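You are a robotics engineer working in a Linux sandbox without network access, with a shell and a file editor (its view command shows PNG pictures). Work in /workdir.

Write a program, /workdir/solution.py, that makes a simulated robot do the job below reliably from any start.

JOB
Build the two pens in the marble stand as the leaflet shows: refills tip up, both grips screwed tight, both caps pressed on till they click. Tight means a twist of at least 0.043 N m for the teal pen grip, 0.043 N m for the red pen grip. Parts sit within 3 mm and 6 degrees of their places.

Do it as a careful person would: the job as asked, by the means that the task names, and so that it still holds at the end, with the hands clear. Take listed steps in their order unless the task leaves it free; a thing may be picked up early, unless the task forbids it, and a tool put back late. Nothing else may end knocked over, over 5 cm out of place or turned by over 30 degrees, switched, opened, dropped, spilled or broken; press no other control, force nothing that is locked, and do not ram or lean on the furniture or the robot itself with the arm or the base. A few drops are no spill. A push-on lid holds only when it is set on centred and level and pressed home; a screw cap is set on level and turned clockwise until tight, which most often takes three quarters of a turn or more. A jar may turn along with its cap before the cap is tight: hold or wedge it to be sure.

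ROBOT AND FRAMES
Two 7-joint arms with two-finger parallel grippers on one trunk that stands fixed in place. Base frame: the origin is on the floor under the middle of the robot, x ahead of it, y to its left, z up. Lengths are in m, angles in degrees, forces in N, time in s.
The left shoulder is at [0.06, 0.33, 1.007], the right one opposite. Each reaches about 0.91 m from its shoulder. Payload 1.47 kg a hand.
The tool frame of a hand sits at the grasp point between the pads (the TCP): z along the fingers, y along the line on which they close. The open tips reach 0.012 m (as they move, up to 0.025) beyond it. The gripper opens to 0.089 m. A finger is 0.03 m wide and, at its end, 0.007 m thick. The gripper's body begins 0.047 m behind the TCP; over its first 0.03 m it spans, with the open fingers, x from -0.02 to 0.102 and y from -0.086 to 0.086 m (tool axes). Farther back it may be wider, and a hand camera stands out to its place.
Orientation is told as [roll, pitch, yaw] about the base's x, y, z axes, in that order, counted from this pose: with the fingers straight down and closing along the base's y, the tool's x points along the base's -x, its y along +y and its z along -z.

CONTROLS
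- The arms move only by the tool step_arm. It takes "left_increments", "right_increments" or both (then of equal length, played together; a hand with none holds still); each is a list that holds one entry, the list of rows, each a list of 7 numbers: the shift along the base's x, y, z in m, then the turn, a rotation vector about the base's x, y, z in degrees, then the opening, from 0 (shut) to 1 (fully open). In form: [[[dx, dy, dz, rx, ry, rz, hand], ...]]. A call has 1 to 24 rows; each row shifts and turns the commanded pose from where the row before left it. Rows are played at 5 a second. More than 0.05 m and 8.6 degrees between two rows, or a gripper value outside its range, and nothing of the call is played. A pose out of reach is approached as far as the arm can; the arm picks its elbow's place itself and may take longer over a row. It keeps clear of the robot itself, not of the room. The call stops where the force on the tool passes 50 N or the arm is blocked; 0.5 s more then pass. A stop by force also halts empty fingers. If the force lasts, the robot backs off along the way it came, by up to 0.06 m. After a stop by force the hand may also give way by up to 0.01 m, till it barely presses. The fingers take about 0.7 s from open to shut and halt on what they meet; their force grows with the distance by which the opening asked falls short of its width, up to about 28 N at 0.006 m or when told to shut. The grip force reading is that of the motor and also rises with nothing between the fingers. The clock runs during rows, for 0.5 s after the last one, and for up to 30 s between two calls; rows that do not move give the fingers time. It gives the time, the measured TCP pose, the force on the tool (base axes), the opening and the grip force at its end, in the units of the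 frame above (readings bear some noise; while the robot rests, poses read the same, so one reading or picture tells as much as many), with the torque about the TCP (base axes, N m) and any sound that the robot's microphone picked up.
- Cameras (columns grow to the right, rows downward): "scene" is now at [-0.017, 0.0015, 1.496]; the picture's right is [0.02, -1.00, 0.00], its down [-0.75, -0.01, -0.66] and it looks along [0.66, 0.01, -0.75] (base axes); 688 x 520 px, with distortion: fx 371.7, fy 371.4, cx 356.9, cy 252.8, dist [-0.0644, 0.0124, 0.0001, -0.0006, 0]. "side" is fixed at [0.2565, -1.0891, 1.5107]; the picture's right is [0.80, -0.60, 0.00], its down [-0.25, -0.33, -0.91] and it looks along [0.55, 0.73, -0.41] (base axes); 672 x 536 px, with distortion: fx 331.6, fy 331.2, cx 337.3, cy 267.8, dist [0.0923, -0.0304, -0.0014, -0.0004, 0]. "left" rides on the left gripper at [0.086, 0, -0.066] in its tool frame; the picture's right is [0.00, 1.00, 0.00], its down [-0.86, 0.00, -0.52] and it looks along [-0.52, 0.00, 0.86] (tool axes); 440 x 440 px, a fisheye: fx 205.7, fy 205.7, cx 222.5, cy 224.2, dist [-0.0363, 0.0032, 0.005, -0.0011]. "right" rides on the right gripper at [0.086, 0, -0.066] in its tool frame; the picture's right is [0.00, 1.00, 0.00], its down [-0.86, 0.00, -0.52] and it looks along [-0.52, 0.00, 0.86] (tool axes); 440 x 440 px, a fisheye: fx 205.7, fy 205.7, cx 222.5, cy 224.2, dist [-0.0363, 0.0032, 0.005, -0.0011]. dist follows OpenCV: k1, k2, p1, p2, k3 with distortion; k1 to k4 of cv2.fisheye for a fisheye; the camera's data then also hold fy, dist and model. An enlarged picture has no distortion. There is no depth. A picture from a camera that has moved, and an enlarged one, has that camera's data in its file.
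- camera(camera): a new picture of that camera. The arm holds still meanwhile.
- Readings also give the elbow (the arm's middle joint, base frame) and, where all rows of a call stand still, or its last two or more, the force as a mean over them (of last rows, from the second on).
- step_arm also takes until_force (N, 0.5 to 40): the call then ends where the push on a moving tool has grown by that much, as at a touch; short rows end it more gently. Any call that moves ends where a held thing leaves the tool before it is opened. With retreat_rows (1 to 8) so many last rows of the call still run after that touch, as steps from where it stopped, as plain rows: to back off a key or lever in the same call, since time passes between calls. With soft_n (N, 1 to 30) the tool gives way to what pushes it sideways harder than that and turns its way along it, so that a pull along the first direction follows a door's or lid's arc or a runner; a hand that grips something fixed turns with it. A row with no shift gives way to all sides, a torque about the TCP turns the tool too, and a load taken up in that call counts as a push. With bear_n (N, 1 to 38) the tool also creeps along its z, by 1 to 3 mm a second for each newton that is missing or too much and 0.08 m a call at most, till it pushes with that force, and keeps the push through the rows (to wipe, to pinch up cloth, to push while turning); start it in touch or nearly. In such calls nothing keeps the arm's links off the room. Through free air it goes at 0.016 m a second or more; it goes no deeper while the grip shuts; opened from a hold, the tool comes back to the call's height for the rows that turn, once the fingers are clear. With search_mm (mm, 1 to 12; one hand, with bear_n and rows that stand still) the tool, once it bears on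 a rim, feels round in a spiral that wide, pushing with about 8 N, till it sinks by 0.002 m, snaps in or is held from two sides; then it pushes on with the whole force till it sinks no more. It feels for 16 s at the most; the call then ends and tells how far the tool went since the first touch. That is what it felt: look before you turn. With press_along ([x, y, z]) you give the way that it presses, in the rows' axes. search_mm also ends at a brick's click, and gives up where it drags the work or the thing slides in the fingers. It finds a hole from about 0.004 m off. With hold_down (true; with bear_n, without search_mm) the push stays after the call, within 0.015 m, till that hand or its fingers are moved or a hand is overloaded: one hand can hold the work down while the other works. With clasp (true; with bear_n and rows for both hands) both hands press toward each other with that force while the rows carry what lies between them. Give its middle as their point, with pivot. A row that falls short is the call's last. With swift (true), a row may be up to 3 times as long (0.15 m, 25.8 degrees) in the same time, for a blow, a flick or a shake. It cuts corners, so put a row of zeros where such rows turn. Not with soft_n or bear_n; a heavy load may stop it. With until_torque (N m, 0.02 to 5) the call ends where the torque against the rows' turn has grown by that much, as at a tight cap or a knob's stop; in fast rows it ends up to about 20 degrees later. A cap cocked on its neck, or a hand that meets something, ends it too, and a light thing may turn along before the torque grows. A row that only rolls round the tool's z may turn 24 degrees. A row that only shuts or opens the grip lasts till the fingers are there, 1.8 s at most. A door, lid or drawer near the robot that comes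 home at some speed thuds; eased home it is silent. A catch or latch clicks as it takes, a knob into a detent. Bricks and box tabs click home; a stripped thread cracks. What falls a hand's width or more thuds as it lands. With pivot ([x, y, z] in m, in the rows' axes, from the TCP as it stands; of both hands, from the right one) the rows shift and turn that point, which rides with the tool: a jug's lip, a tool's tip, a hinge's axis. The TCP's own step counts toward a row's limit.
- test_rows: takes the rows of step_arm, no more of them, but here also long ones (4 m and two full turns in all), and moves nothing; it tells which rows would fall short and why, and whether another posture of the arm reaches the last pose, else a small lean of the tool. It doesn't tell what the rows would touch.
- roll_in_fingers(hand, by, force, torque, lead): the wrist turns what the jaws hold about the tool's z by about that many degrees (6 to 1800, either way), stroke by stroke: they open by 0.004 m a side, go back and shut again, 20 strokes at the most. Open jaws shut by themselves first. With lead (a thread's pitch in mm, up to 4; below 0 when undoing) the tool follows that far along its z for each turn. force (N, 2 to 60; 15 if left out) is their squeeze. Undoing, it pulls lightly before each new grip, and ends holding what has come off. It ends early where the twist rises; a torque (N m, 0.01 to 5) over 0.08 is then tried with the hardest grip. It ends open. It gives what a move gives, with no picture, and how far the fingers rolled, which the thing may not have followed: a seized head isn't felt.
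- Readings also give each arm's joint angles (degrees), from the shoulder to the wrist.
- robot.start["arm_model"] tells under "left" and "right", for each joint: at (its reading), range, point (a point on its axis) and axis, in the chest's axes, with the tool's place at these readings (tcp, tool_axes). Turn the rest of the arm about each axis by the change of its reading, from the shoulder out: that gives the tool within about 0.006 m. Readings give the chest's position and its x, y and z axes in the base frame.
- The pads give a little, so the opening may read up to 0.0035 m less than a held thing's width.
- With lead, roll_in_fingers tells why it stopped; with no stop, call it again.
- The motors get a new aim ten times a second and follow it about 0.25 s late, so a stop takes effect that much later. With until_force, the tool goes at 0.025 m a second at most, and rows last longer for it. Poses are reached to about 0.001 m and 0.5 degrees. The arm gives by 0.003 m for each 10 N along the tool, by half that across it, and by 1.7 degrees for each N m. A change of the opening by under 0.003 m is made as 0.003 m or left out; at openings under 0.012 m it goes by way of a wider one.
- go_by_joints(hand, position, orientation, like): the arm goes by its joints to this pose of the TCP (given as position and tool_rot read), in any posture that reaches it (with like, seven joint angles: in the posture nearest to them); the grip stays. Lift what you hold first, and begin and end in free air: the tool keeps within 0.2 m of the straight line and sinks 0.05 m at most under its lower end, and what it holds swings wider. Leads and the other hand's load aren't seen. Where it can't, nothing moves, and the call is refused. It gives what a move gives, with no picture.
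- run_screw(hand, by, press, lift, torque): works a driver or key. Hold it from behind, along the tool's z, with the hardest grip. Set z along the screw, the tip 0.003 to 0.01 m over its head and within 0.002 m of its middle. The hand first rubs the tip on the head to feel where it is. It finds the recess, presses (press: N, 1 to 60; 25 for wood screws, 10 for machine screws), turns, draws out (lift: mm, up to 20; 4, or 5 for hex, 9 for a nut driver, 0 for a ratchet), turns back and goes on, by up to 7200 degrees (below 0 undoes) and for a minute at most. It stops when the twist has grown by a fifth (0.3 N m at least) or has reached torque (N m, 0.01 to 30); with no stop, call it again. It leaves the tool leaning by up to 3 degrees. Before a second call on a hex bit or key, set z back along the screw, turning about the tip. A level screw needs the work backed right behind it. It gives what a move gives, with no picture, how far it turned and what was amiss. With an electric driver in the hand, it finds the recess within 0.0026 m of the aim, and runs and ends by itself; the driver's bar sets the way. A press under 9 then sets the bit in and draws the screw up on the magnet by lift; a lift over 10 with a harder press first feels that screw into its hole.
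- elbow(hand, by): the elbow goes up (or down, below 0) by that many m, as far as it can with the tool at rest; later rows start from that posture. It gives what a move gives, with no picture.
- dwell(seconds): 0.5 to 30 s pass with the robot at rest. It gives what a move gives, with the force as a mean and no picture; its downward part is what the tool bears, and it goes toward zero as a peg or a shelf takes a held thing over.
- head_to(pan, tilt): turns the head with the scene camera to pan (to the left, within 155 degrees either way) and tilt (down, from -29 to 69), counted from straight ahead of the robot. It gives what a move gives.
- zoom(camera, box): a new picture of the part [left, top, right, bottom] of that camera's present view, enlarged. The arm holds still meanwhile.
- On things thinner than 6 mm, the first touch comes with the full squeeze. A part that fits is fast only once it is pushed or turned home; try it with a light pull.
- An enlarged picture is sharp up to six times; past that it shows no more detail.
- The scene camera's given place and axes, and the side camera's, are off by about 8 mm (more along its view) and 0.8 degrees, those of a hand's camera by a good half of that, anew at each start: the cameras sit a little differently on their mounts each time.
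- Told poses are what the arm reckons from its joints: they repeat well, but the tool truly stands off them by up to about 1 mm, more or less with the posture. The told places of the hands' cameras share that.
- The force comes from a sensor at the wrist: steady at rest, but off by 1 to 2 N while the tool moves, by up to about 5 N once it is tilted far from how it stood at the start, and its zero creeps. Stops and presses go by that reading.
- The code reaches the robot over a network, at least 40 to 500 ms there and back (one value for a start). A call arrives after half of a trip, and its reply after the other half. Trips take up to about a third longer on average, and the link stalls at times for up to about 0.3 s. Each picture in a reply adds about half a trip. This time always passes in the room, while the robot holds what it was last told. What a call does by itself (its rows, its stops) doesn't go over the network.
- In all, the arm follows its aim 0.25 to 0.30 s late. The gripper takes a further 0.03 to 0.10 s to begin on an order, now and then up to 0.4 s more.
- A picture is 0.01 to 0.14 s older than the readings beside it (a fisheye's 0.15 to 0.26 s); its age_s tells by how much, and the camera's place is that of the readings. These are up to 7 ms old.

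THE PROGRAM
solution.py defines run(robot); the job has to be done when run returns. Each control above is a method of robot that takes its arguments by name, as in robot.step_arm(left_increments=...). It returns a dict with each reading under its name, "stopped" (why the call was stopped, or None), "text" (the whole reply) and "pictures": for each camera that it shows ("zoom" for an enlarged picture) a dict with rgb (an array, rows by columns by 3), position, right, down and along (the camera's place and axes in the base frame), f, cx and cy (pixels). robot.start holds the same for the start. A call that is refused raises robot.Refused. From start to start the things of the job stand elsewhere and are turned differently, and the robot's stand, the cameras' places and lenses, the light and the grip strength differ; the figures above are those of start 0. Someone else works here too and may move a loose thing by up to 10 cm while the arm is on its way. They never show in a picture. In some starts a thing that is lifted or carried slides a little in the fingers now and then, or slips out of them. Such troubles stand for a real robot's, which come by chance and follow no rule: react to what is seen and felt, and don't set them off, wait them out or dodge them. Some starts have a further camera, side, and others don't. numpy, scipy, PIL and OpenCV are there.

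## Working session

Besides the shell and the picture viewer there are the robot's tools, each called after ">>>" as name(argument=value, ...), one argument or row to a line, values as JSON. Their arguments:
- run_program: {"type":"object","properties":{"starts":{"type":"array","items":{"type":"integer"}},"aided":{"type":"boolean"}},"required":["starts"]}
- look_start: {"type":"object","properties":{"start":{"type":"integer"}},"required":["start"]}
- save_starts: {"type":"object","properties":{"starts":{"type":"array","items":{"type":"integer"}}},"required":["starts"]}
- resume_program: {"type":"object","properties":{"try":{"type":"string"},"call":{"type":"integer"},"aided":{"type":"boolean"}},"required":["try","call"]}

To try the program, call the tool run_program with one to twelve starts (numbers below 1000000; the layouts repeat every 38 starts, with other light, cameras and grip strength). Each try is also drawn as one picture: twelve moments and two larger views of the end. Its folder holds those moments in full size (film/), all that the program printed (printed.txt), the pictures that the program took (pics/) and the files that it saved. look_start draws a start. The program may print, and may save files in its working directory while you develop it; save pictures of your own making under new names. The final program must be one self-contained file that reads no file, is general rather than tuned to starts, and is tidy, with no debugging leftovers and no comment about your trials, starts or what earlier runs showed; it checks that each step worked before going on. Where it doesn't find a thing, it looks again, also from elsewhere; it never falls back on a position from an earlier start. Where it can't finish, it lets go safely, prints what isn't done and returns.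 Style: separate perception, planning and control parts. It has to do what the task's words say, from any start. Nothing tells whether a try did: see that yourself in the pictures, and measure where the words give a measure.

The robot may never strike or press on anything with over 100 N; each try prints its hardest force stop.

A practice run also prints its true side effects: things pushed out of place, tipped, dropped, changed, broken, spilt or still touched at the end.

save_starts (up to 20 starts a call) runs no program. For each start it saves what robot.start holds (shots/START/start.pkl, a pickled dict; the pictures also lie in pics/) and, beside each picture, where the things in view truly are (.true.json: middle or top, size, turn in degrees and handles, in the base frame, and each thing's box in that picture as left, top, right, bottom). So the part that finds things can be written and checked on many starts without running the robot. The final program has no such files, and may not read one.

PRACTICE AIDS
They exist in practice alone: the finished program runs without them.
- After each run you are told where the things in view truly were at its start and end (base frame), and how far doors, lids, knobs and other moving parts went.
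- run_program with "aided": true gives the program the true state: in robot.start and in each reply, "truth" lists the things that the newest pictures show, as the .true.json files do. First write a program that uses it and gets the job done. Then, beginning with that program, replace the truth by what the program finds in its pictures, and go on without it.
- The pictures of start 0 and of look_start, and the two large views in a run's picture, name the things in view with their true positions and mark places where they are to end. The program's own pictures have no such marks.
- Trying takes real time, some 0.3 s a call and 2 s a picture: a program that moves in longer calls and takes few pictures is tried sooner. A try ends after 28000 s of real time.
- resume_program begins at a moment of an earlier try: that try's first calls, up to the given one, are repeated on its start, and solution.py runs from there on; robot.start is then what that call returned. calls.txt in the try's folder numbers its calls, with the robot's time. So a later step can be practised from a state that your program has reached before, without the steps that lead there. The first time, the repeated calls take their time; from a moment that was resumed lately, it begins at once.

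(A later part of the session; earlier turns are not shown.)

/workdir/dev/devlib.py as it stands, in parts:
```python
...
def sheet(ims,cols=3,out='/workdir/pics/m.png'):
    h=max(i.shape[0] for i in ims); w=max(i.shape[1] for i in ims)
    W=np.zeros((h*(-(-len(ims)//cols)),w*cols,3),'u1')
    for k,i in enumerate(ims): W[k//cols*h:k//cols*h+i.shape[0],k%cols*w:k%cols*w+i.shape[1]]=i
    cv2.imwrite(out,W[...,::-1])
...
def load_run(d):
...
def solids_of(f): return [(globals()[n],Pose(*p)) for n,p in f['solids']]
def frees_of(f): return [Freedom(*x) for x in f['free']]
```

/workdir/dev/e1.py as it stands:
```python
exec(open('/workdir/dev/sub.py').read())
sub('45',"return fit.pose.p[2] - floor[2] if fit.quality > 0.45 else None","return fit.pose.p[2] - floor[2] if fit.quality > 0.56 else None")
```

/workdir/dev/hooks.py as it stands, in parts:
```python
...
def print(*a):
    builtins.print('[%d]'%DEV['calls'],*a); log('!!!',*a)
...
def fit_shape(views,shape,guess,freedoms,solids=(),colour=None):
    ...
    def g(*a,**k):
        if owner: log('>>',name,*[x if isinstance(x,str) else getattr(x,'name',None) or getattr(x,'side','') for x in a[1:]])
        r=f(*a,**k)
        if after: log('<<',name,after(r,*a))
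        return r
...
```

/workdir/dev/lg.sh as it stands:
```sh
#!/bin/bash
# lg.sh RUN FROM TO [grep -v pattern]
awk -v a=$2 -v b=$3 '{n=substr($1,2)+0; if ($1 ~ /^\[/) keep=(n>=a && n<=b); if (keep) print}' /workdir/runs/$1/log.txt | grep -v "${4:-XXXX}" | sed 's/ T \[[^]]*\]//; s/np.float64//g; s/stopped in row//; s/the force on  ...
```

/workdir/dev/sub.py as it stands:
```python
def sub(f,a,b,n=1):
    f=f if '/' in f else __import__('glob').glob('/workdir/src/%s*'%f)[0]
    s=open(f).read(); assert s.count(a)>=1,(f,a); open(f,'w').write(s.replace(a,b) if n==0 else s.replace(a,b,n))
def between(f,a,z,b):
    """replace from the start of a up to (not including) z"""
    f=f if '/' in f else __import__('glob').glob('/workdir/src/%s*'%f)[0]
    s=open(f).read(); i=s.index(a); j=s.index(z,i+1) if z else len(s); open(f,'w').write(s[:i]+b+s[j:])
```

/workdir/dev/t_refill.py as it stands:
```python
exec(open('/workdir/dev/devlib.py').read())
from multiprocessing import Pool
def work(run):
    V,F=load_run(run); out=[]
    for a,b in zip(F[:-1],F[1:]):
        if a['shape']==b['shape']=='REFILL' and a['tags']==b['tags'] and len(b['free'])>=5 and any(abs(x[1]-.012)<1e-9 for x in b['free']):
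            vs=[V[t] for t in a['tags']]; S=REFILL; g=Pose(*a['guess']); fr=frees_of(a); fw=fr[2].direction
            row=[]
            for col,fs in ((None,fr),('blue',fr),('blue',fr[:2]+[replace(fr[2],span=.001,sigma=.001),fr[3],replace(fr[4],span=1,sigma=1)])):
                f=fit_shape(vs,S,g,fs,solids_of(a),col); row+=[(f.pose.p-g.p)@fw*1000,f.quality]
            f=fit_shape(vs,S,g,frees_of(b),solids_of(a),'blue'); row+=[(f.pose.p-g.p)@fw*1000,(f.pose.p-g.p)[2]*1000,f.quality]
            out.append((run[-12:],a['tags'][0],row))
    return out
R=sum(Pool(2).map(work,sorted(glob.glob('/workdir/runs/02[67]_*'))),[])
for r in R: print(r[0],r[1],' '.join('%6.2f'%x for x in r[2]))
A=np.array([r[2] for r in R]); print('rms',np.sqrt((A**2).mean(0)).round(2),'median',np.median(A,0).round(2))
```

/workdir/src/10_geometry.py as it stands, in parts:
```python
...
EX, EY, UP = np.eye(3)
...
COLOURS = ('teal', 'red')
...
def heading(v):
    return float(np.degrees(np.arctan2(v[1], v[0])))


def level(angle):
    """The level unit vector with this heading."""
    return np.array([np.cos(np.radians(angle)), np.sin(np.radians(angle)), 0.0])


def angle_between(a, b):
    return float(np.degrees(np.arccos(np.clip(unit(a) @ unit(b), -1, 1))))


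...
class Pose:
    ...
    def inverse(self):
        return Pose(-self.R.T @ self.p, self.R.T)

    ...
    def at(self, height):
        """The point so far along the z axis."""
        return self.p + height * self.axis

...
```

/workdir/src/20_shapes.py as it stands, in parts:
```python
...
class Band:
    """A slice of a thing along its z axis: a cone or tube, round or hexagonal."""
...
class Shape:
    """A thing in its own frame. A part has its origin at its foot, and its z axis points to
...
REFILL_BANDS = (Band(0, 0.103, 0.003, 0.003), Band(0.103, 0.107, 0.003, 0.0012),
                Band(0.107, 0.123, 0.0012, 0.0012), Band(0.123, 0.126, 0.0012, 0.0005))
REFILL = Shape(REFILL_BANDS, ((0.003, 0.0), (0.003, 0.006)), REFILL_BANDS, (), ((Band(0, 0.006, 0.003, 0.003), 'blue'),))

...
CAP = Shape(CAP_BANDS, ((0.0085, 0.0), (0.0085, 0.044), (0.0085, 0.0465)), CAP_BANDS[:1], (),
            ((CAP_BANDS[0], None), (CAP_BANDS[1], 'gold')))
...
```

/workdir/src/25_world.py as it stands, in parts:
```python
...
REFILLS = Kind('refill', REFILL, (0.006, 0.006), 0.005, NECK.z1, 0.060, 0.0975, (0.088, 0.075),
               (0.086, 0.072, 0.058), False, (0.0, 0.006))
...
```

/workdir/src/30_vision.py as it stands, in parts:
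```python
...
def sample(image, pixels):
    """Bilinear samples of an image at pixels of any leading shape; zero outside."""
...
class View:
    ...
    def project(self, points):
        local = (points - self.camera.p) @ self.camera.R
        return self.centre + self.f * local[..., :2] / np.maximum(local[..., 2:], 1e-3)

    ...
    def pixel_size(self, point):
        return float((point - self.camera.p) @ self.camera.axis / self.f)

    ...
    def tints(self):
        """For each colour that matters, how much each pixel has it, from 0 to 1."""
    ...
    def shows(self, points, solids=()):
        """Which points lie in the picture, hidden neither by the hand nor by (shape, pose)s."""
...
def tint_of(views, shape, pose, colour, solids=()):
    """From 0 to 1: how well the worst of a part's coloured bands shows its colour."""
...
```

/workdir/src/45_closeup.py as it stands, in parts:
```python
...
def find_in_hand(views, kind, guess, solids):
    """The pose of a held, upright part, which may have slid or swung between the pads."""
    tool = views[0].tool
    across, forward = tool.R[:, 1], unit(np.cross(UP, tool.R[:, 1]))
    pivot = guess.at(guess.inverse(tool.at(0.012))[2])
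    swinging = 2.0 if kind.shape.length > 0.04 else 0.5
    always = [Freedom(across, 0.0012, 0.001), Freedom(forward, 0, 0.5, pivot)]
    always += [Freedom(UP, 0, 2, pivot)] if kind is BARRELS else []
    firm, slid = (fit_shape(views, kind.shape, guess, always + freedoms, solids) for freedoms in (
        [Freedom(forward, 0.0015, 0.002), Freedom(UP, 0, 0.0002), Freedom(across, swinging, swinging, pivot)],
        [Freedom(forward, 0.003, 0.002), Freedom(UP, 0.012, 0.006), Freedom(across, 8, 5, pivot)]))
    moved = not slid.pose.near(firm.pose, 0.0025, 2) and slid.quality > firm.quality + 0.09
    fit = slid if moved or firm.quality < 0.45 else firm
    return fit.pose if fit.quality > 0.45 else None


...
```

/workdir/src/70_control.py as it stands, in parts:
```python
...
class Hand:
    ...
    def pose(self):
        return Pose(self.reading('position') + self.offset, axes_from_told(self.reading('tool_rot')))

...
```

```bash
cd /workdir && cat > dev/a30.py <<'EOF'
exec(open('/workdir/dev/devlib.py').read())
ims=[]
for run,n in (('027_start168',117),('027_start168',124),('027_start184',117),('027_start161',119),('027_start164',256),('027_start153',117),('027_start169',178),('027_start179',124)):
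    V,F=load_run(run); f=[x for x in F if x['n']==n][0]; v=V[f['tags'][0]]; g=Pose(*f['guess'])
    c=v.project(g.at(0.004)); s=0.008/v.pixel_size(g.p); k=400/(2*s)
    M=np.array([[k,0,200-k*c[0]],[0,k,200-k*c[1]]]); im=cv2.warpAffine(v.rgb.astype('u1'),M,(400,400),flags=cv2.INTER_CUBIC)
    eye=g.inverse(v.camera.p)
    for z in (0,.002,.004,.006,.008,.01):
        for a in (-80,0,80):
            u=v.project(g(0.003*level(heading(eye)+a)+z*UP))*k+M[:,2]; cv2.circle(im,tuple(int(round(t)) for t in u),1,(255,0,0),-1)
    cv2.putText(im,'%s %d %.0fdeg'%(run[-3:],n,angle_between(eye,UP)),(5,15),0,.5,(255,255,0)); ims.append(im)
sheet(ims,4)
EOF
python3 dev/a30.py
```

```text
(no output)
```

View /workdir/pics/m.png

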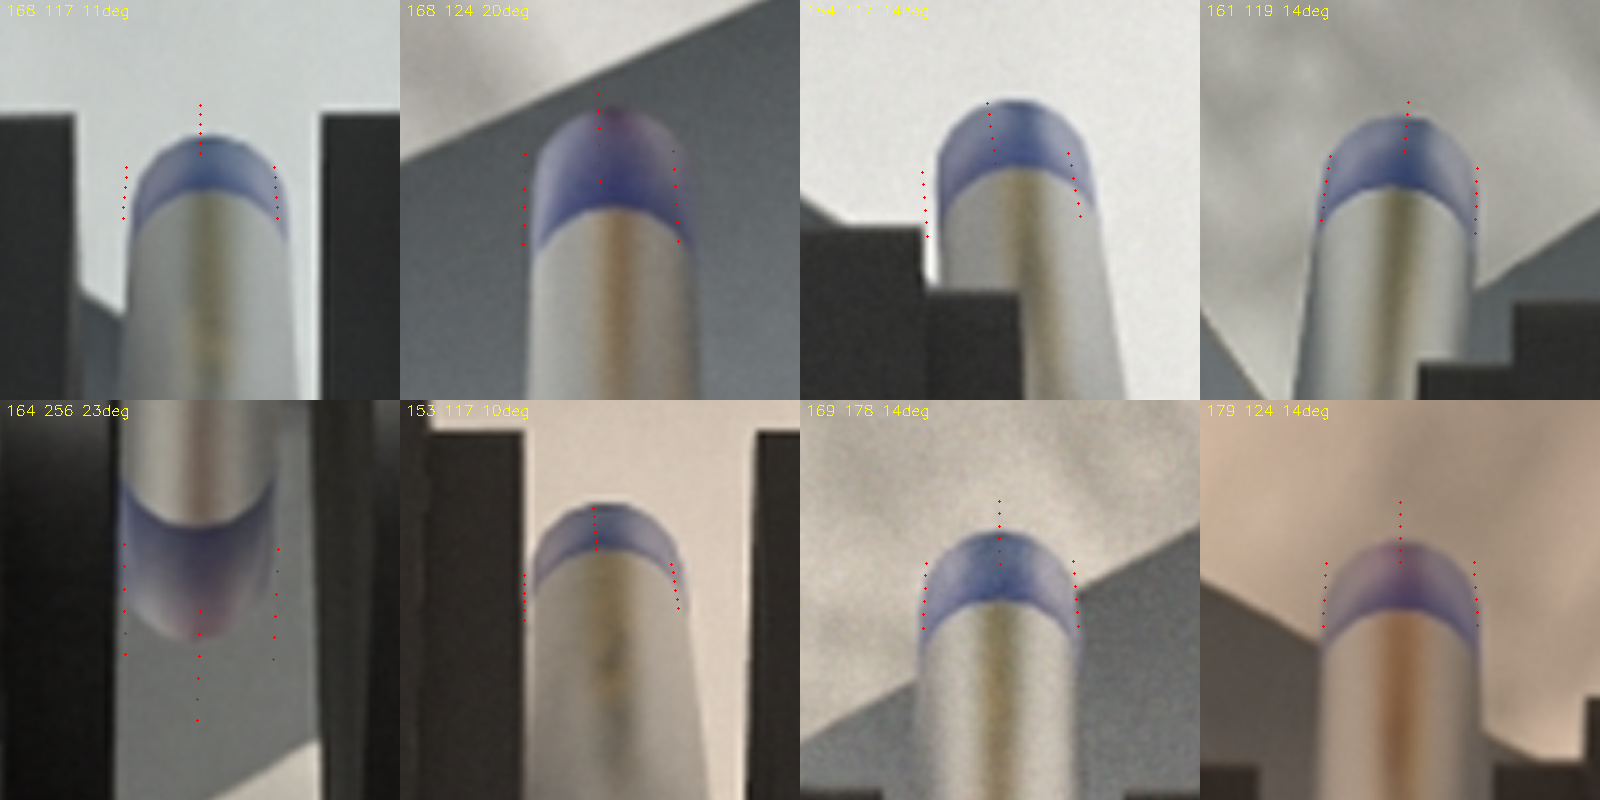

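```bash
cd /workdir && python3 - <<'EOF'
exec(open('dev/sub.py').read())
sub('20',"REFILL = Shape(REFILL_BANDS, ((0.003, 0.0), (0.003, 0.006)), REFILL_BANDS, (), ((Band(0, 0.006, 0.003, 0.003), 'blue'),))",
"PLUG = Band(0, 0.0115, 0.003, 0.003)\nREFILL = Shape(REFILL_BANDS, ((0.003, PLUG.z0), (0.003, PLUG.z1)), REFILL_BANDS, (), ((PLUG, 'blue'),))")
EOF
python3 dev/t_refill.py
```

```text
026_start106 146  -0.38   0.88  -0.38   0.88  -0.39   0.88   0.19   2.41   0.86
026_start106 168  -0.49   0.89  -0.49   0.89  -0.49   0.89  -0.22   1.17   0.88
026_start107 162  -0.18   0.91  -0.18   0.91  -0.17   0.86  -0.29   0.07   0.90
026_start107 182  -0.50   0.90  -0.50   0.90  -0.49   0.89   0.79   4.74   0.88
026_start111 144  -1.29   0.68  -1.29   0.68  -1.26   0.68   1.01  -8.30   0.69
026_start111 171   0.13   0.83   0.13   0.83   0.13   0.83   0.32   0.83   0.83
026_start113 145  -0.87   0.87  -0.87   0.87  -0.87   0.87  -0.91  -0.24   0.88
026_start113 168  -1.29   0.80  -1.29   0.80  -1.29   0.81  -1.44  -0.67   0.80
026_start122 147  -0.17   0.89  -0.17   0.89  -0.17   0.90  -0.02   0.88   0.89
026_start122 166  -0.30   0.87  -0.30   0.87  -0.30   0.87  -0.42  -0.47   0.87
/026_start76 144  -1.34   0.89  -1.34   0.89  -1.36   0.89  -1.33   0.29   0.93
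/026_start76 166  -1.05   0.91  -1.05   0.91  -1.04   0.91  -0.90   0.69   0.90
/026_start77 147  -0.70   0.80  -0.70   0.80  -0.70   0.80  -0.35   1.89   0.76
/026_start77 169  -0.85   0.82  -0.89   0.81  -0.87   0.82  -0.72   0.71   0.79
/026_start80 145  -0.81   0.81  -0.81   0.81  -0.81   0.81  -0.19   3.76   0.81
/026_start80 166  -0.51   0.88  -0.51   0.88  -0.51   0.88  -0.32   1.12   0.88
/026_start82 148   0.15   0.76   0.15   0.76   0.15   0.78   1.26   6.66   0.80
/026_start82 172  -0.32   0.74  -0.32   0.74  -0.33   0.75  -0.21   1.10   0.81
/026_start86 149  -0.95   0.87  -0.96   0.88  -0.95   0.88  -0.83   0.48   0.87
/026_start86 171  -0.17   0.79  -0.17   0.79  -0.20   0.78  -0.13   0.35   0.85
/026_start91 145  -0.31   0.91  -0.31   0.91  -0.27   0.91  -1.43  -4.04   0.91
/026_start91 168  -0.32   0.89  -0.32   0.89  -0.33   0.89  -9.19  -6.76   0.31
/026_start99 153   0.08   0.91   0.08   0.91   0.08   0.91  -0.02  -0.78   0.91
/026_start99 176  -0.97   0.92  -0.97   0.92  -0.97   0.92  -0.92   0.22   0.92
027_start153 179   0.26   0.84   0.26   0.84   0.26   0.84   0.23   0.27   0.75
027_start153 202   0.59   0.82   0.59   0.82   0.56   0.82   1.65   7.72   0.75
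027_start158 194  -0.61   0.84  -0.61   0.84  -0.61   0.84  -0.66  -0.31   0.84
027_start158 222  -0.15   0.80  -0.15   0.80  -0.15   0.80  -0.21  -0.37   0.79
027_start161 184  -0.57   0.96  -0.57   0.96  -0.57   0.96   1.51   8.44   0.89
027_start161 211  -0.39   0.84  -0.39   0.84  -0.39   0.84  -1.44  -3.86   0.78
027_start164 184  -0.69   0.81  -0.69   0.81  -0.69   0.81  -0.16   2.53   0.82
027_start164 295   3.01   0.82   3.01   0.82   0.56   0.66   4.79   0.22   0.68
027_start165 214   1.82   0.66  -0.31   0.77  -0.31   0.77   0.24   3.38   0.72
027_start165 240  -0.12   0.76  -0.12   0.76  -0.11   0.77  -1.19  -4.02   0.73
027_start166 267  -0.34   0.84  -0.34   0.84  -0.34   0.84  -0.53  -0.73   0.85
027_start166 289  -0.45   0.88  -0.45   0.88  -0.45   0.87  -0.68  -0.90   0.87
027_start168 178  -1.15   0.84  -1.15   0.84  -1.15   0.84  -0.78   2.07   0.85
027_start168 206  -0.58   0.88  -0.59   0.88  -0.59   0.88  -5.50 -11.32   0.77
027_start168 220   2.98   0.87   3.05   0.89   2.88   0.84   4.33   4.22   0.95
027_start169 202  -1.22   0.74  -1.22   0.74  -1.22   0.74  -0.97   1.05   0.77
027_start169 229  -0.70   0.83  -0.69   0.84  -0.70   0.84  -0.20   2.04   0.83
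027_start172 172  -0.61   0.83  -0.61   0.83  -0.61   0.84  -1.52  -3.90   0.84
027_start172 197  -0.46   0.80  -0.46   0.80  -0.46   0.80  -0.55  -0.54   0.80
027_start173 173  -1.17   0.78  -1.17   0.78  -1.17   0.78   0.68  10.20   0.82
027_start173 198  -0.76   0.83  -0.76   0.83  -0.67   0.85  -0.55   0.95   0.82
027_start179 180  -0.78   0.70  -0.78   0.70  -0.77   0.69   0.77   1.17   0.59
027_start179 203  -1.55   0.84  -1.55   0.84  -1.56   0.83  -1.36   0.81   0.89
027_start184 179   0.12   0.80   0.12   0.80   0.11   0.83  -1.95  -8.84   0.74
027_start184 203  -0.77   0.89  -0.77   0.89  -0.77   0.89  -0.83  -0.24   0.89
rms [0.96 0.84 0.93 0.84 0.82 0.84 1.98 3.96 0.82] median [-0.5   0.84 -0.5   0.84 -0.49  0.84 -0.35  0.48  0.83]
```

```bash
cd /workdir && cat > dev/t_inhand2.py <<'EOF'
exec(open('/workdir/dev/devlib.py').read())
from multiprocessing import Pool
def work(run):
    V,F=load_run(run); out=[]
    for a,b in zip(F[:-1],F[1:]):
        if a['shape']==b['shape'] and a['shape'] in('BARREL','GRIP','CAP') and a['tags']==b['tags'] and len(b['free'])>=5 and any(abs(x[1]-.012)<1e-9 for x in b['free']):
            vs=[V[t] for t in a['tags']]; S=globals()[a['shape']]; g=Pose(*a['guess'])
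            col=max(COLOURS,key=lambda c:tint_of(vs,S,Pose(*a['pose']),c) if S is not CAP else tint_of(vs,Shape(CAP.body,painted=CAP.painted[:1]),Pose(*a['pose']),c))
            row=[]
            for f in (a,b):
                r=fit_shape(vs,S,g,frees_of(f),solids_of(f),col); row+=[f['q'],r.quality,np.linalg.norm(r.pose.p-f['pose'][0])*1000,(f['pose'][0]-g.p)[2]*1000,(r.pose.p-g.p)[2]*1000]
            out.append((a['shape'],run[-8:],a['tags'][0],row))
    return out
R=sum(Pool(2).map(work,sorted(glob.glob('/workdir/runs/027_*'))),[])
for name in('BARREL','GRIP','CAP'):
    A=np.array([r[3] for r in R if r[0]==name]); print(name,len(A),A.mean(0).round(2),abs(A).mean(0).round(2))
    for r in R:
        if r[0]==name and (r[3][2]>.5 or r[3][7]>1.5): print('   ',r[1],r[2],np.round(r[3],2))
EOF
python3 dev/t_inhand2.py
```

```text
BARREL 24 [ 0.85  0.85  0.    0.01  0.01  0.89  0.87  0.42 -0.54 -0.58] [0.85 0.85 0.   0.07 0.07 0.89 0.87 0.42 1.06 1.08]
    start161 108 [ 0.91  0.91  0.   -0.1  -0.1   0.91  0.37  9.5  -0.53 -1.11]
GRIP 24 [ 0.86  0.86  0.    0.02  0.02  0.91  0.91  0.06 -0.25 -0.23] [0.86 0.86 0.   0.02 0.02 0.91 0.91 0.06 0.75 0.72]
CAP 24 [ 0.82  0.82  0.09 -0.02 -0.02  0.79  0.75  0.63 -1.16 -1.75] [0.82 0.82 0.09 0.04 0.04 0.79 0.75 0.63 1.22 1.78]
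    start153 472 [ 0.8   0.8   0.   -0.06 -0.06  0.81  0.68  1.95 -0.82 -2.65]
    start161 396 [ 0.74  0.75  0.01 -0.   -0.01  0.75  0.79  3.84 -2.27 -5.98]
    start165 473 [ 0.64  0.8   1.73 -0.02  0.07  0.81  0.75  1.45  0.19 -1.19]
    start168 395 [ 0.88  0.88  0.   -0.03 -0.03  0.87  0.7   1.81 -0.24 -1.96]
    start168 468 [ 0.86  0.86  0.   -0.03 -0.03  0.83  0.7   1.57 -0.26 -1.75]
```

```bash
cd /workdir && W=200 dev/lg.sh 027_start166 166 202 "  \. " | cut -c1-220 | grep -v "fit[0-9]* \(STAND\|RACK\|BOARD\|LEAFLET\|CAP\|GRIP\|REFILL\|BARREL\)" | head -70
```

```text
[167 261]   fit169 RING q0.97 [600.4,-9.6,858.7] d [0.0,0.2,0.0] ax [0.1,0.1,57.3] yaw -29.9 [167]
[167 261]   fit170 RING q0.97 [600.4,-9.6,858.7] d [0.0,0.1,0.0] ax [-0.0,0.1,57.3] yaw -29.9 [167]
[167 261] << find_in_hand ([600.4,-9.6,862.7],'guess',[600.4,-9.8,862.7],[('brass ring',[601.0,-10.0,862.0],-139.0,0)])
[175 273]   fit173 RING q0.96 [619.6,-19.9,836.9] d [-0.0,-0.2,-2.9] ax [0.0,0.0,57.3] yaw 0.0 [175]
[175 273] << find_on_pen ((0.12),[('brass ring',[621.0,-20.0,840.0],-139.0,0)])
[175 273] >> fit ring red
[175 273] << plan_pick None
[175 273] << plan_shift None
[175 273] !!! Trouble with getting the red pen's ring put in place: no hand can get at the part.
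[175 273] >> recover  
[190 283]   fit223 RING q0.32 [649.8,138.3,768.8] d [0.0,-0.4,0.0] ax [0.0,0.0,57.3] yaw 0.0 [189]
[190 283]   fit224 RING q0.37 [652.0,139.4,763.0] d [2.3,1.1,-5.8] ax [0.0,0.0,57.3] yaw 0.0 [189,190]
[190 283]   fit225 RING q0.32 [652.3,139.4,763.0] d [0.2,0.0,0.0] ax [0.0,0.0,57.3] yaw 0.0 [189]
[190 283]   fit226 RING q0.55 [652.0,137.9,763.0] d [0.0,-1.4,0.0] ax [0.0,0.0,57.3] yaw 0.0 [190]
[190 283] << survey 
      None refill [607.7,170.5,809.8] ax [0. 0. 1.]
      None refill [579.5,126.8,809.8] ax [0. 0. 1.]
      teal grip [561.5,200.4,780.8] ax [0. 0. 1.]
      red grip [533.3,156.7,780.8] ax [0. 0. 1.]
      teal cap [509.4,-163.7,749.3] ax [ 0.73 -0.69 -0.  ]
      red cap [614.0,-266.7,754.8] ax [-0.58 -0.81  0.06]
      None ring [652.0,139.4,767.0] ax [0. 0. 1.]
[190 283] >> fit ring red
[194 303]   fit228 RING q0.39 [620.9,-111.2,832.0] d [-0.1,-0.2,-7.8] ax [0.0,0.0,57.3] yaw 0.0 [194]
[194 303] << find_on_pen (None,[])
[196 304]   fit230 RING q0.32 [621.0,-109.8,832.5] d [-0.0,-0.0,-7.3] ax [0.0,0.0,57.3] yaw 0.0 [196]
[196 304] << find_on_pen (None,[])
[199 307]   fit232 RING q0.44 [620.0,-111.6,832.1] d [-0.6,-0.3,-7.7] ax [0.0,0.0,57.3] yaw 0.0 [199]
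[199 307] << find_on_pen (None,[])
[199 307] << plan_pick None
[199 307] << plan_shift None
[199 307] !!! Trouble with getting the red pen's ring put in place: no hand can get at the part.
[199 307] >> recover  
```

```bash
cd /workdir && python3 - <<'EOF'
exec(open('dev/sub.py').read())
sub('45',"""    firm, slid = (fit_shape(views, kind.shape, guess, always + freedoms, solids) for freedoms in (""",
"""    colour = 'blue' if kind is REFILLS else None
    firm, slid = (fit_shape(views, kind.shape, guess, always + freedoms, solids, colour) for freedoms in (""")
EOF
cat dev/a15.py | head -20; python3 dev/a15.py 027_start166 ring | cut -c1-200 | head -30;  grep -A12 "<< survey" runs/027_start166/log.txt | grep "survey\|ring" | cut -c1-200; grep -n "Trouble" runs/027_start166/log.txt runs/027_start169/log.txt
```

```text
exec(open('/workdir/dev/devlib.py').read())
V,F=load_run(sys.argv[1])
o=pickle.load(open('/workdir/runs/'+sys.argv[1]+'/dev.pkl','rb'))
last=None
for t in V.tags:
    for th in o['views'][t]['truth'] or []:
        if sys.argv[2] in th['name']:
            k=(th['name'],th['centre'],th['yaw'],th.get('tilt'))
            if k!=last: print(t,k); last=k
6 ('brass ring', [0.429, -0.019, 0.744], -110.0, 0)
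6 ('brass ring', [0.542, -0.326, 0.744], -130.0, 180)
7 ('brass ring', [0.429, -0.019, 0.744], -110.0, 0)
7 ('brass ring', [0.542, -0.326, 0.744], -130.0, 180)
12 ('brass ring', [0.429, -0.019, 0.744], -110.0, 0)
12 ('brass ring', [0.542, -0.326, 0.744], -130.0, 180)
14 ('brass ring', [0.429, -0.019, 0.744], -110.0, 0)
14 ('brass ring', [0.542, -0.326, 0.744], -130.0, 180)
17 ('brass ring', [0.429, -0.019, 0.744], -110.0, 0)
17 ('brass ring', [0.542, -0.326, 0.744], -130.0, 180)
19 ('brass ring', [0.429, -0.019, 0.744], -110.0, 0)
19 ('brass ring', [0.542, -0.326, 0.744], -130.0, 180)
22 ('brass ring', [0.429, -0.019, 0.744], -110.0, 0)
22 ('brass ring', [0.542, -0.326, 0.744], -130.0, 180)
34 ('brass ring', [0.429, -0.019, 0.744], -110.0, 0)
34 ('brass ring', [0.542, -0.326, 0.744], -130.0, 180)
36 ('brass ring', [0.429, -0.019, 0.744], -110.0, 0)
36 ('brass ring', [0.542, -0.326, 0.744], -130.0, 180)
40 ('brass ring', [0.429, -0.019, 0.744], -110.0, 0)
40 ('brass ring', [0.542, -0.326, 0.744], -130.0, 180)
42 ('brass ring', [0.429, -0.019, 0.744], -110.0, 0)
42 ('brass ring', [0.542, -0.326, 0.744], -130.0, 180)
45 ('brass ring', [0.429, -0.019, 0.744], -110.0, 0)
45 ('brass ring', [0.542, -0.326, 0.744], -130.0, 180)
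59 ('brass ring', [0.429, -0.019, 0.744], -110.0, 0)
59 ('brass ring', [0.542, -0.326, 0.744], -130.0, 180)
60 ('brass ring', [0.429, -0.019, 0.744], -110.0, 0)
60 ('brass ring', [0.542, -0.326, 0.744], -130.0, 180)
61 ('brass ring', [0.429, -0.019, 0.744], -110.0, 0)
61 ('brass ring', [0.542, -0.326, 0.744], -130.0, 180)
[72 105] << survey 
      None ring [541.9, -327.1, 744.8] ax [0. 0. 1.]
      None ring [563.8, -278.8, 756.8] ax [0. 0. 1.]
[143 212] << survey 
      None ring [653.1, 138.5, 765.7] ax [0. 0. 1.]
      None ring [429.3, -20.0, 744.8] ax [0. 0. 1.]
[143 212] >> fit ring teal
[190 283] << survey 
      None ring [652.0, 139.4, 767.0] ax [0. 0. 1.]
[190 283] >> fit ring red
[219 320] << survey 
      None ring [541.9, -327.1, 744.8] ax [0. 0. 1.]
[219 320] >> fit ring red
runs/027_start166/log.txt:242:[124 203] !!! Trouble with getting the teal pen's ring put in place: the ring is not where it was.
runs/027_start166/log.txt:370:[175 273] !!! Trouble with getting the red pen's ring put in place: no hand can get at the part.
runs/027_start166/log.txt:455:[199 307] !!! Trouble with getting the red pen's ring put in place: no hand can get at the part.
runs/027_start169/log.txt:268:[138 252] !!! Trouble with getting the red pen's ring put in place: no hand can get at the part.
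runs/027_start169/log.txt:767:[462 848] !!! Trouble with getting the red pen's cap put in place: the left hand did not arrive: stopped in row 9 (left hand): the held thing left the tool; the commanded pose is now the measured one.
```

```bash
cd /workdir && cat src/40_survey.py
```

```text
# ======================================================================================
# Perception: finding things on the table
# ======================================================================================

PITCH = 0.001               # what a pixel of an overhead view covers on the table


def overhead_view(tiles, low, high, table):
    """Joins pictures from one place into a white-balanced one that looks straight down."""
    eye = tiles[0].camera.p
    columns, rows = np.round((np.array(high) - low)[::-1] / PITCH).astype(int)
    view = View(np.zeros((rows, columns, 3)), (eye[2] - table) / PITCH, (np.array(high) - eye[:2])[::-1] / PITCH,
                Pose(eye, np.array([-EY, -EX, -UP]).T), tiles[0].tool, tiles[0].opening)
    ground = view.at_height(np.dstack(np.meshgrid(np.arange(columns), np.arange(rows))), table)
    total = np.zeros((rows, columns, 1), np.float32)
    for tile in tiles:
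        pixels = tile.project(ground)
        inside = np.minimum(pixels - 1, tile.size - 2 - pixels).min(axis=2, keepdims=True)
        weight = (ramp(inside, 0, 30) ** 2 * (tile.f / 500) ** 4).astype(np.float32)
        rgb = sample(tile.rgb, pixels)
        shared = ((weight > 0) & (total > 0))[..., 0]
        if shared.sum() > 200:
            rgb *= np.median((view.rgb[shared] + 1) / (rgb[shared] + 1), axis=0)
        total += weight
        view.rgb += (rgb - view.rgb) * weight / np.maximum(total, 1e-12)
    colours = view.rgb[total[..., 0] > 0][::7]
    for _ in range(2):
        greyish = np.ptp(colours, axis=1) / (colours.max(axis=1) + 1)
        gain = 130 / np.median(colours[greyish <= np.percentile(greyish, 60)], axis=0)
        colours, view.rgb = colours * gain, view.rgb * gain.astype(np.float32)
    return view


def peaks(scores, count, floor, spacing):
    """Pixels of the highest local maxima."""
    highest = cv2.dilate(scores, np.ones((spacing, spacing), np.uint8))
    rows, columns = np.nonzero((scores >= highest) & (scores > floor))
    return np.c_[columns, rows][np.argsort(-scores[rows, columns])[:count]]


def annulus(inner, outer):
    reach = np.arange(-int(outer) - 1, int(outer) + 2)
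    radius = np.hypot(*np.meshgrid(reach, reach))
    kernel = ((radius >= inner) & (radius <= outer)).astype(np.float32)
    return kernel / kernel.sum()


def disc(width):
    return cv2.getStructuringElement(cv2.MORPH_ELLIPSE, (2 * int(width / 2 / PITCH) + 1,) * 2)


def cover(view, solids, grow=0.003):
    """Which pixels these (shape, pose)s fill."""
    mask = np.zeros(view.rgb.shape[:2], np.uint8)
    for shape, pose in solids:
        points = LEAFLET_SHEET if shape is LEAFLET else shape.skin
        cv2.fillConvexPoly(mask, cv2.convexHull(view.project(pose(points)).astype(np.int32)), 1)
    return cv2.dilate(mask, disc(2 * grow)) > 0


def blobs(mask, least):
    """The pixels of each connected patch of at least so many, the largest first."""
    count, labels, stats, _ = cv2.connectedComponentsWithStats(mask.astype(np.uint8))
    order = [k for k in np.argsort(-stats[:, cv2.CC_STAT_AREA]) if k and stats[k, cv2.CC_STAT_AREA] >= least]
    return [np.argwhere(labels == k)[:, ::-1].astype(np.float32) for k in order[:8]]


def best_fit(fits, floor):
    return max((fit for fit in fits if fit.quality > floor), key=lambda fit: fit.quality, default=None)


def find_stand(views, table):
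    """The stand's pose, from a teal and a red collar that lie the right way apart."""
    fits = []
    for view in views:
        scale = 1 / view.pixel_size(np.r_[view.camera.p[:2], table + STAND_TOP])
        collars = []
        for colour in COLOURS:
            inner, outer = (cv2.filter2D(view.tints[colour], -1, annulus(a * scale, b * scale))
                            for a, b in ((0.010, 0.014), (0.017, 0.021)))
            collars.append(view.at_height(peaks(inner - outer, 3, 0.25, 15), table + STAND_TOP))
        for teal, red in itertools.product(*collars):
            if abs(apart(teal, red) - 0.090) < 0.012:
                guess = upright((teal + red) / 2 - STAND_TOP * UP, heading(teal - red) - 90)
                fits.append(fit_shape([view], STAND, guess, shifts(0.004) + [
                    Freedom(unit(guess.p - view.camera.p), 0.03, 0.03), Freedom(UP, 3, 5, guess.p)]))
    fit = best_fit(fits, 0.5)
    return fit and fit.pose


def find_leaflet(views, stand):
    """The leaflet that stands behind the stand."""
    guess = stand @ upright([0.085, 0.02, 0])
    fit = fit_shape(views, LEAFLET, guess, [Freedom(stand.R[:, 0], 0.04, 0.06), Freedom(stand.R[:, 1], 0.1, 0.15),
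                                            Freedom(UP, 12, 20, guess.p)], [(STAND, stand)])
    return fit.pose if fit.quality > 0.5 else None


def find_slab(views, shape, table, solids):
    """A wooden rack or board, from a patch of wood of about its size."""
    block = shape.body[0]
    area = np.prod((np.array(block.high) - block.low)[:2]) / PITCH ** 2
    fits = []
    for view in views:
        wood = (view.tints['wood'] > 0.5) & (view.rgb.max(axis=2) > 130) | (view.tints['teal'] + view.tints['red'] > 0.5)
        wood = cv2.morphologyEx((wood & ~cover(view, solids)).astype(np.uint8), cv2.MORPH_CLOSE, disc(0.011))
        for pixels in blobs(cv2.morphologyEx(wood, cv2.MORPH_OPEN, disc(0.045)), 0.45 * area):
            middle, _, angle = cv2.minAreaRect(pixels)
            place = view.at_height(middle, table + block.high[2]) - block.high[2] * UP
            if len(pixels) < 1.8 * area and not any(apart(place, fit.pose.p) < 0.02 and fit.quality > 0.7 for fit in fits):
                for yaw in (wrap(-angle, 180), wrap(90 - angle, 180)):
                    fits.append(fit_shape(views, shape, upright(place, yaw),
                                          shifts(0.016, 0.03) + [Freedom(UP, 6, 12, place)], solids))
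    fit = best_fit(fits, 0.6)
    return fit and fit.pose


def ring_places(view, hidden):
    """Pixels round which the edges run in a circle as wide as a ring."""
    gx, gy = view.slopes(1.0)
    radius = RING_BAND.r0 / PITCH
    scores = np.zeros(view.rgb.shape[:2], np.float32)
    for angle in range(0, 180, 15):
        normal = level(angle)[:2]
        merit = edge_merit(*steps_across(gx, gy, normal))
        for reach in (-radius, radius, -0.78 * radius, 0.78 * radius):
            scores += cv2.warpAffine(merit, np.c_[np.eye(2), reach * normal], tuple(view.size)) / 48
    return peaks(scores * ~hidden, 4, 0.22, 13)


def colour_patches(view, colour, hidden, least):
    """The pixels of each patch of a colour."""
    mask = ((view.tints[colour] > 0.5) & ~hidden).astype(np.uint8)
    return blobs(cv2.morphologyEx(mask, cv2.MORPH_CLOSE, disc(0.007)), least)


def share_explained(view, patch, kind, pose):
    """How much of a patch of colour a part in this pose accounts for."""
    columns, rows = patch.T.astype(int)
    return cover(view, [(Shape(kind.shape.painted[0][:1]), pose)], 0.002)[rows, columns].mean()


def taken_up(scene, view):
    """The pixels of an overhead view that are off the table or show something known."""
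    parts = [(shape, pose) for shape, pose in scene.solids() if shape not in (STAND, RACK, BOARD)]
    collars = [(SOCKET, scene.in_pen(colour, STAND_TOP - SOCKET_FLOOR)) for colour in COLOURS]
    return cover(view, parts + collars + ([(LEAFLET, scene.leaflet)] if scene.leaflet else []))


def resting(scene, kind, pose):
    """The pose, brought down on to what the part rests on if it is about level with that."""
    stands = pose.axis[2] > 0.8
    middle = pose.at(kind.shape.length / 2)
    height = scene.support(middle) + (kind.shape.length / 2 if stands else kind.radius)
    if abs(middle[2] - height) > 0.004 or not (stands or abs(pose.axis[2]) < 0.08):
        return pose
    flat = pose if stands else pose.turned(swing(pose.axis, pose.axis * [1, 1, 0]), middle)
    return flat.shifted((height - middle[2]) * UP)


def fit_loose(views, kind, colour, guess, solids):
    """Fits a part in the first view, and then its height and slope in all views. Each view
    rates the fit by itself, as the cameras agree only to a millimetre."""
    middle = guess.at(kind.shape.length / 2)
    spin = [] if guess.axis[2] > 0.8 and kind is not BARRELS else [Freedom(UP, 16, 20, middle)]
    pose = fit_shape(views[:1], kind.shape, guess, shifts(0.006, 0.01) + spin, solids, colour).pose
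    middle = pose.at(kind.shape.length / 2)
    ray = unit(middle - views[0].camera.p)
    freedoms = shifts(0.001, 0.003) + [Freedom(ray, 0.014, 0.012)]
    if guess.axis[2] < 0.8:
        freedoms += [Freedom(UP, 0, 5, middle), Freedom(unit(np.cross(ray, pose.axis)), 20, 20, middle)]
    pose = fit_shape(views, kind.shape, pose, freedoms, solids, colour).pose
    qualities = [fit_shape([view], kind.shape, pose, shifts(0.0015), solids).quality for view in views]
    return Fit(pose, (max(qualities) + np.mean(qualities)) / 2, [])


def guesses_for(scene, kind, view, patch):
    """Ways in which a part may lie or stand so that its colour shows as this patch."""
    band, _ = kind.shape.painted[0]
    pixel, direction = patch.mean(axis=0), np.r_[np.linalg.eigh(np.cov(patch.T))[1][::-1, 1], 0]
    along, support = (band.z0 + band.z1) / 2, scene.support(view.at_height(pixel, scene.table + 0.015))
    middle = view.at_height(pixel, support + kind.radius)
    on_a_flat = upright(np.zeros(3), 90 if kind is BARRELS else 0)
    return ([lying(middle - along * axis, axis) @ on_a_flat for axis in (direction, -direction)]
            + [upright(view.at_height(pixel, support + along) - along * UP)])


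def identify(scene, views, colour, candidates, explained):
    """The best of the (kind, guess) candidates as a Part, or None if none of them fits."""
    options = []
    for kind, guess in candidates:
        fit = fit_loose(views, kind, colour, guess, scene.solids())
        tint = tint_of(views, kind.shape, fit.pose, colour, scene.solids())
        if fit.quality > 0.45 and tint > 0.2:
            part = Part(kind, colour if kind.coloured else None, resting(scene, kind, fit.pose))
            options.append((-fit.quality - 0.5 * tint - explained(kind, fit.pose), part))
    best = cheapest(options)


def find_racked(scene, views):
    """The parts that stand in the rack."""
    slots = [Part(kind, None, scene.rack @ upright([kind.slot[0], y, kind.slot[1]]))
             for kind in KINDS if kind.slot for y in RACK_COLUMNS]
    found = []
    for part in slots:
        shape = part.kind.shape
        solids = scene.solids() + [(other.kind.shape, other.pose) for other in slots if other is not part]
        fits = [fit_shape([view], shape, part.pose, shifts(0.002, 0.003), solids) for view in views]
        tints = {colour: max(tint_of([view], shape, fit.pose, colour, solids) for view, fit in zip(views, fits))
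                 for colour in COLOURS}
        colour = max(tints, key=tints.get) if part.kind.coloured else None
        if max(fit.quality for fit in fits) > 0.5 and scene.missing(part.kind, colour) > 0:
            found.append(Part(part.kind, colour, part.pose))
    return found


def find_loose(scene, view, close_up):
    """Adds the missing parts that an overhead view shows to the scene."""
    def add(colour, candidates, reach, explained=lambda kind, pose: 0):
        place = candidates[0][1].at(candidates[0][0].shape.length / 2)
        if all(apart(place, part.middle) > 0.01 for part in scene.loose):
            part = identify(scene, close_up(place, reach), colour, candidates, explained)
            scene.loose += [part] if part else []

    for colour in COLOURS:
        for patch in colour_patches(view, colour, taken_up(scene, view), 60):
            kinds = [kind for kind in KINDS if kind.coloured and scene.missing(kind, colour) > 0]
            if kinds:
                add(colour, [(kind, guess) for kind in kinds for guess in guesses_for(scene, kind, view, patch)],
                    0.015 + max(kind.shape.length for kind in kinds) / 2, partial(share_explained, view, patch))
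    for pixel in ring_places(view, taken_up(scene, view)) if scene.missing(RINGS) > 0 else ():
        if scene.missing(RINGS) > 0:
            support = scene.support(view.at_height(pixel, scene.table + 0.015))
            add(None, [(RINGS, upright(view.at_height(pixel, support + RING_BAND.z1) - RING_BAND.z1 * UP))], 0.02)
    for patch in colour_patches(view, 'blue', taken_up(scene, view), 6):
        if scene.missing(REFILLS) > 0:
            guess = guesses_for(scene, REFILLS, view, patch)[0]
            fit = fit_shape([view], REFILL, guess, shifts(0.002) + [Freedom(UP, 180, 1e4, guess.at(0.003))], scene.solids())
            if fit.quality > 0.4:
                add('blue', [(REFILLS, fit.pose)], 0.075)


def follow_stand(scene, views, close_up):
    """Notes where the stand is now, should it have been moved."""
    scene.loose, scene.rack, scene.board = [], None, None
    if max(fit_shape([view], STAND, scene.stand, shifts(0.002), scene.solids()).quality for view in views) > 0.5:
        return
    stand = find_stand(views, scene.table)
    if not stand:
        raise Trouble('the stand was not found')
    scene.move_stand(upright([*stand.p[:2], scene.table], stand.yaw))
    scene.move_stand(fit_shape(close_up(stand.at(STAND_TOP), 0.09), STAND, scene.stand,
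                               shifts(0.008) + [Freedom(UP, 2, 3, scene.stand.p)], scene.solids()).pose)


def survey(scene, views, close_up):
    """Finds the stand, leaflet, rack, board and loose parts anew in overhead views.

    close_up(place, reach) gives enlarged views of a place, the steepest first."""
    follow_stand(scene, views, close_up)
    scene.leaflet = find_leaflet(views, scene.stand)
    known = [(STAND, scene.stand)] + ([(LEAFLET, scene.leaflet)] if scene.leaflet else [])
    scene.rack = find_slab(views, RACK, scene.table, known)
    scene.board = find_slab(views, BOARD, scene.table, known + ([(RACK, scene.rack)] if scene.rack else []))
    if scene.rack:
        scene.loose += find_racked(scene, close_up(scene.rack.at(0.06), 0.09))
    for view in views:
        find_loose(scene, view, close_up)
```

```bash
cd /workdir && cat > dev/t_rings.py <<'EOF'
exec(open('/workdir/dev/devlib.py').read())
from multiprocessing import Pool
def work(run):
    V,F=load_run(run); out=[]
    for i,a in enumerate(F[:-3]):
        b=F[i+1]
        if a['shape']==b['shape']=='RING' and len(b['tags'])==2 and abs(a['free'][0][1]-.006)<1e-9:
            vs=[V[t] for t in b['tags']]; pose=Pose(*b['pose']); q=[F[i+2]['q'],F[i+3]['q']]
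            T=[np.array(t['centre']) for v in vs for t in (v.truth or []) if 'ring' in t['name']]
            d=min([np.linalg.norm(t-pose.at(.004)) for t in T],default=9)
            gold=[]
            for v,f in zip(vs,F[i+2:i+4]):
                p=Pose(*f['pose'])
                pts=p(np.array([0.0084*level(a)+0.008*UP for a in range(0,360,10)])); s=v.shows(pts,solids_of(a))
                gold.append(sample(v.tints['gold'],v.project(pts[s])).mean() if s.any() else -1)
            out.append((run[-8:],b['tags'],d<.005,q,(max(q)+np.mean(q))/2,gold,(pose.p*1000).round(1),((pose.p-a['guess'][0])*1000).round(1)))
    return out
R=sum(Pool(2).map(work,sorted(glob.glob('/workdir/runs/02[67]_*'))),[])
for r in sorted(R,key=lambda r:(r[2],r[4])): print(r[0],r[1],r[2],np.round(r[3],2),'%.2f'%r[4],'gold',np.round(r[5],2),r[6],r[7])
EOF
python3 dev/t_rings.py
```

```text
start166 [138, 139] False [0. 0.] 0.00 gold [-1 -1] [624.9  97.  758.7] [  0.1  -0.7 -10.1]
start166 [214, 215] False [0. 0.] 0.00 gold [-1 -1] [654.6 142.2 759. ] [ 2.5  3.3 -9.8]
start169 [152, 153] False [0.14 0.  ] 0.11 gold [ 0. -1.] [ 695.4 -336.9  724.2] [  8.4  -0.6 -15.7]
start166 [216, 217] False [0.24 0.37] 0.34 gold [0.36 0.6 ] [625.1  95.3 763.7] [ 0.3 -0.7 -5.1]
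start106 [50, 51] False [0.36 0.33] 0.36 gold [0.16 0.31] [ 598.9 -177.7  748.3] [-0.7 -6.  -3.8]
_start86 [47, 48] False [0.27 0.41] 0.37 gold [0.45 0.52] [ 660.5 -286.3  746.1] [ 3.5 -5.1 -4.5]
start166 [71, 72] False [0.29 0.53] 0.47 gold [0.39 0.48] [ 563.8 -278.8  749.2] [-0.7 -5.1 -3.6]
start166 [189, 190] False [0.32 0.55] 0.49 gold [0.5  0.68] [652.  139.4 763. ] [ 2.3  0.7 -5.8]
start169 [66, 67] False [0.   0.82] 0.61 gold [0.06 0.54] [ 688.2 -331.9  742.5] [-1.1  2.5  2.7]
start166 [140, 141] False [0.5  0.79] 0.72 gold [0.19 0.67] [653.1 138.5 761.7] [ 0.2 -1.8 -7.1]
start172 [71, 72] True [0.89 0.79] 0.86 gold [0.06 0.77] [ 692.9 -153.4  752.3] [-0.4  0.  -0.2]
start165 [67, 68] True [0.9  0.79] 0.88 gold [0.3 0.7] [ 603.4 -171.9  737.9] [ 0.2 -1.1 -2. ]
_start80 [46, 47] True [0.92 0.78] 0.88 gold [0.88 0.63] [ 601.5 -293.3  740.8] [-0.6  0.7  0.5]
start179 [69, 70] True [0.94 0.73] 0.89 gold [0.93 0.85] [ 542.  -119.3  752. ] [-1.3  0.6  0.4]
start166 [218, 219] True [0.9  0.86] 0.89 gold [0.52 0.79] [ 541.9 -327.1  740.7] [-0.4 -8.6 -0.1]
start165 [165, 166] True [0.9  0.87] 0.89 gold [0.99 0.51] [ 538.4 -177.6  740. ] [-0.9 -1.7  0.1]
start107 [125, 126] True [0.9  0.89] 0.90 gold [0.91 0.78] [ 631.3 -140.7  739. ] [-1.7 -1.  -0.8]
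_start82 [44, 45] True [0.91 0.86] 0.90 gold [0.48 0.83] [802.1 104.8 739.6] [-0.7 -0.6  0.6]
start169 [64, 65] True [0.94 0.79] 0.90 gold [0.1  0.67] [ 590.1 -303.1  740.5] [0.8 1.  0.6]
start113 [45, 46] True [0.95 0.76] 0.91 gold [0.8  0.58] [ 565.1 -295.4  738.9] [-1.5  0.7  0.2]
start168 [70, 71] True [0.97 0.74] 0.91 gold [0.01 0.85] [ 659.4 -144.   753. ] [0.6 0.4 1.1]
start164 [67, 68] True [0.91 0.92] 0.91 gold [0.21 0.82] [594.9 -80.7 740.4] [0.4 1.1 0.2]
start122 [48, 49] True [0.97 0.77] 0.92 gold [0.99 0.65] [ 510.9 -226.6  738.6] [-2.4 -0.1 -0.7]
start107 [44, 45] True [0.98 0.74] 0.92 gold [0.14 0.5 ] [ 769.4 -232.6  738.8] [-1.2 -0.1 -1. ]
start173 [65, 66] True [0.96 0.8 ] 0.92 gold [0.97 0.63] [ 526.9 -202.6  741.1] [0.2 1.5 1.2]
start165 [69, 70] True [0.98 0.72] 0.92 gold [0.4  0.44] [ 795.8 -181.7  738.3] [ 2.4 -1.1 -1.6]
_start86 [45, 46] True [0.96 0.8 ] 0.92 gold [1.   0.74] [ 481.6 -242.   736.9] [ 0.4 -0.6 -1.7]
_start99 [47, 48] True [0.92 0.91] 0.92 gold [0.99 0.82] [ 516.3 -154.2  739.7] [-1.8 -0.3 -0.3]
start161 [70, 71] True [0.94 0.87] 0.92 gold [0.   0.44] [ 712.  -289.6  739.8] [-2.6  1.  -0.5]
start166 [69, 70] True [0.93 0.89] 0.92 gold [0.54 0.8 ] [ 541.9 -327.1  741.2] [-0.4 -7.6  0.4]
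start158 [66, 67] True [0.91 0.94] 0.94 gold [0.41 0.7 ] [803.9 103.3 740.1] [-0.5  0.   0.2]
start179 [67, 68] True [0.94 0.94] 0.94 gold [0.   0.73] [ 644.4 -125.6  740.1] [-0.7 -0.4  0.5]
_start91 [47, 48] True [0.94 0.94] 0.94 gold [1.   0.99] [602.9  64.4 740.9] [-0.7 -0.5  0.1]
start184 [67, 68] True [0.88 0.96] 0.94 gold [0.21 0.79] [ 494. -102.  743.] [-0.6  0.9  2.4]
start153 [69, 70] True [0.91 0.96] 0.94 gold [0.9  0.91] [531.8  34.2 740.8] [-1.3  1.2  0.3]
start106 [52, 53] True [0.95 0.92] 0.94 gold [0.83 0.84] [474.8  33.9 740.2] [ 0.7 -1.6  0. ]
start111 [47, 48] True [0.96 0.9 ] 0.95 gold [0.89 0.71] [ 533.2 -148.1  739.2] [-2.6  1.1 -0.1]
start161 [68, 69] True [0.94 0.95] 0.95 gold [0.88 0.87] [639.3 -81.8 740. ] [-0.8 -0.1 -0.3]
_start76 [46, 47] True [0.9  0.97] 0.95 gold [0.   0.91] [572.2 -35.6 740.2] [-0.8  0.6  0.4]
start169 [154, 155] True [1.   0.81] 0.95 gold [0.   0.41] [ 686.7 -322.1  752.1] [ 1.7 -7.6  0.2]
_start77 [47, 48] True [0.92 0.97] 0.96 gold [0.89 0.87] [531.3  34.6 742. ] [-0.2  0.5  2.7]
start166 [142, 143] True [0.99 0.86] 0.96 gold [0.9  0.72] [429.3 -20.  741.2] [-0.2 -0.1  0.4]
start184 [69, 70] True [0.95 0.96] 0.96 gold [0.41 0.85] [495.1 -54.1 742.8] [-0.5  0.8  2.2]
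start113 [47, 48] True [0.88 0.99] 0.96 gold [0.99 0.87] [ 516.7 -142.2  739.4] [-0.8 -0.1  0.7]
start168 [68, 69] True [0.95 0.96] 0.96 gold [0.98 0.77] [515.1 -88.5 740.2] [-0.1  0.4  0.3]
start153 [67, 68] True [0.96 0.96] 0.96 gold [0.32 0.86] [613.1  28.8 740.4] [-0.4 -0.4 -0.2]
_start86 [49, 50] True [0.91 0.98] 0.96 gold [0.99 0.97] [499.4 -86.6 738.6] [-0.4 -0.1 -0. ]
_start77 [45, 46] True [0.96 0.95] 0.96 gold [0.41 0.85] [612.2  29.4 741.4] [-0.7  1.2  2.1]
_start80 [44, 45] True [0.94 0.97] 0.96 gold [0.48 0.83] [ 643.  -154.4  741. ] [-0.4  0.3  0.7]
_start91 [45, 46] True [0.97 0.96] 0.96 gold [0.09 0.9 ] [660.4  96.5 740.9] [-0.1 -0.7  0. ]
start164 [69, 70] True [0.93 0.98] 0.97 gold [0.98 0.88] [416.1   7.  738.5] [ 0.1 -1.4 -1.7]
start172 [69, 70] True [0.94 0.97] 0.97 gold [0.77 0.81] [600.6 112.5 741.8] [-0.2  0.2  1.2]
start106 [48, 49] True [0.93 0.98] 0.97 gold [0.84 0.8 ] [408.4  27.2 740.3] [-0.1 -0.5  0.1]
_start82 [46, 47] True [0.92 0.98] 0.97 gold [0.07 0.77] [ 747.1 -143.9  739.6] [1.2 0.8 0.5]
start173 [63, 64] True [0.93 0.98] 0.97 gold [0.   0.73] [624.   38.3 739.8] [-0.8  0.2 -0.2]
_start76 [48, 49] True [0.9 1. ] 0.97 gold [0.19 0.82] [ 532.7 -128.9  740.5] [-1.1  0.4  0.6]
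_start99 [45, 46] True [0.95 0.98] 0.97 gold [0.   0.89] [621.2 -66.5 739.1] [-0.9  0.1 -0.8]
start107 [46, 47] True [0.96 0.99] 0.98 gold [0.98 0.87] [ 551.5 -158.5  739.2] [-1.4 -0.5 -0.6]
start158 [68, 69] True [0.92 1.  ] 0.98 gold [0.   0.76] [ 747.8 -145.1  739.8] [ 1.1  0.6 -0.1]
start111 [45, 46] True [0.99 0.99] 0.99 gold [0.95 0.7 ] [596.5 123.1 739.7] [-1.  -0.2  0.3]
start122 [46, 47] True [1.   0.97] 0.99 gold [0.   0.88] [ 639.1 -120.3  740.5] [-1.7  0.3  1.2]
```

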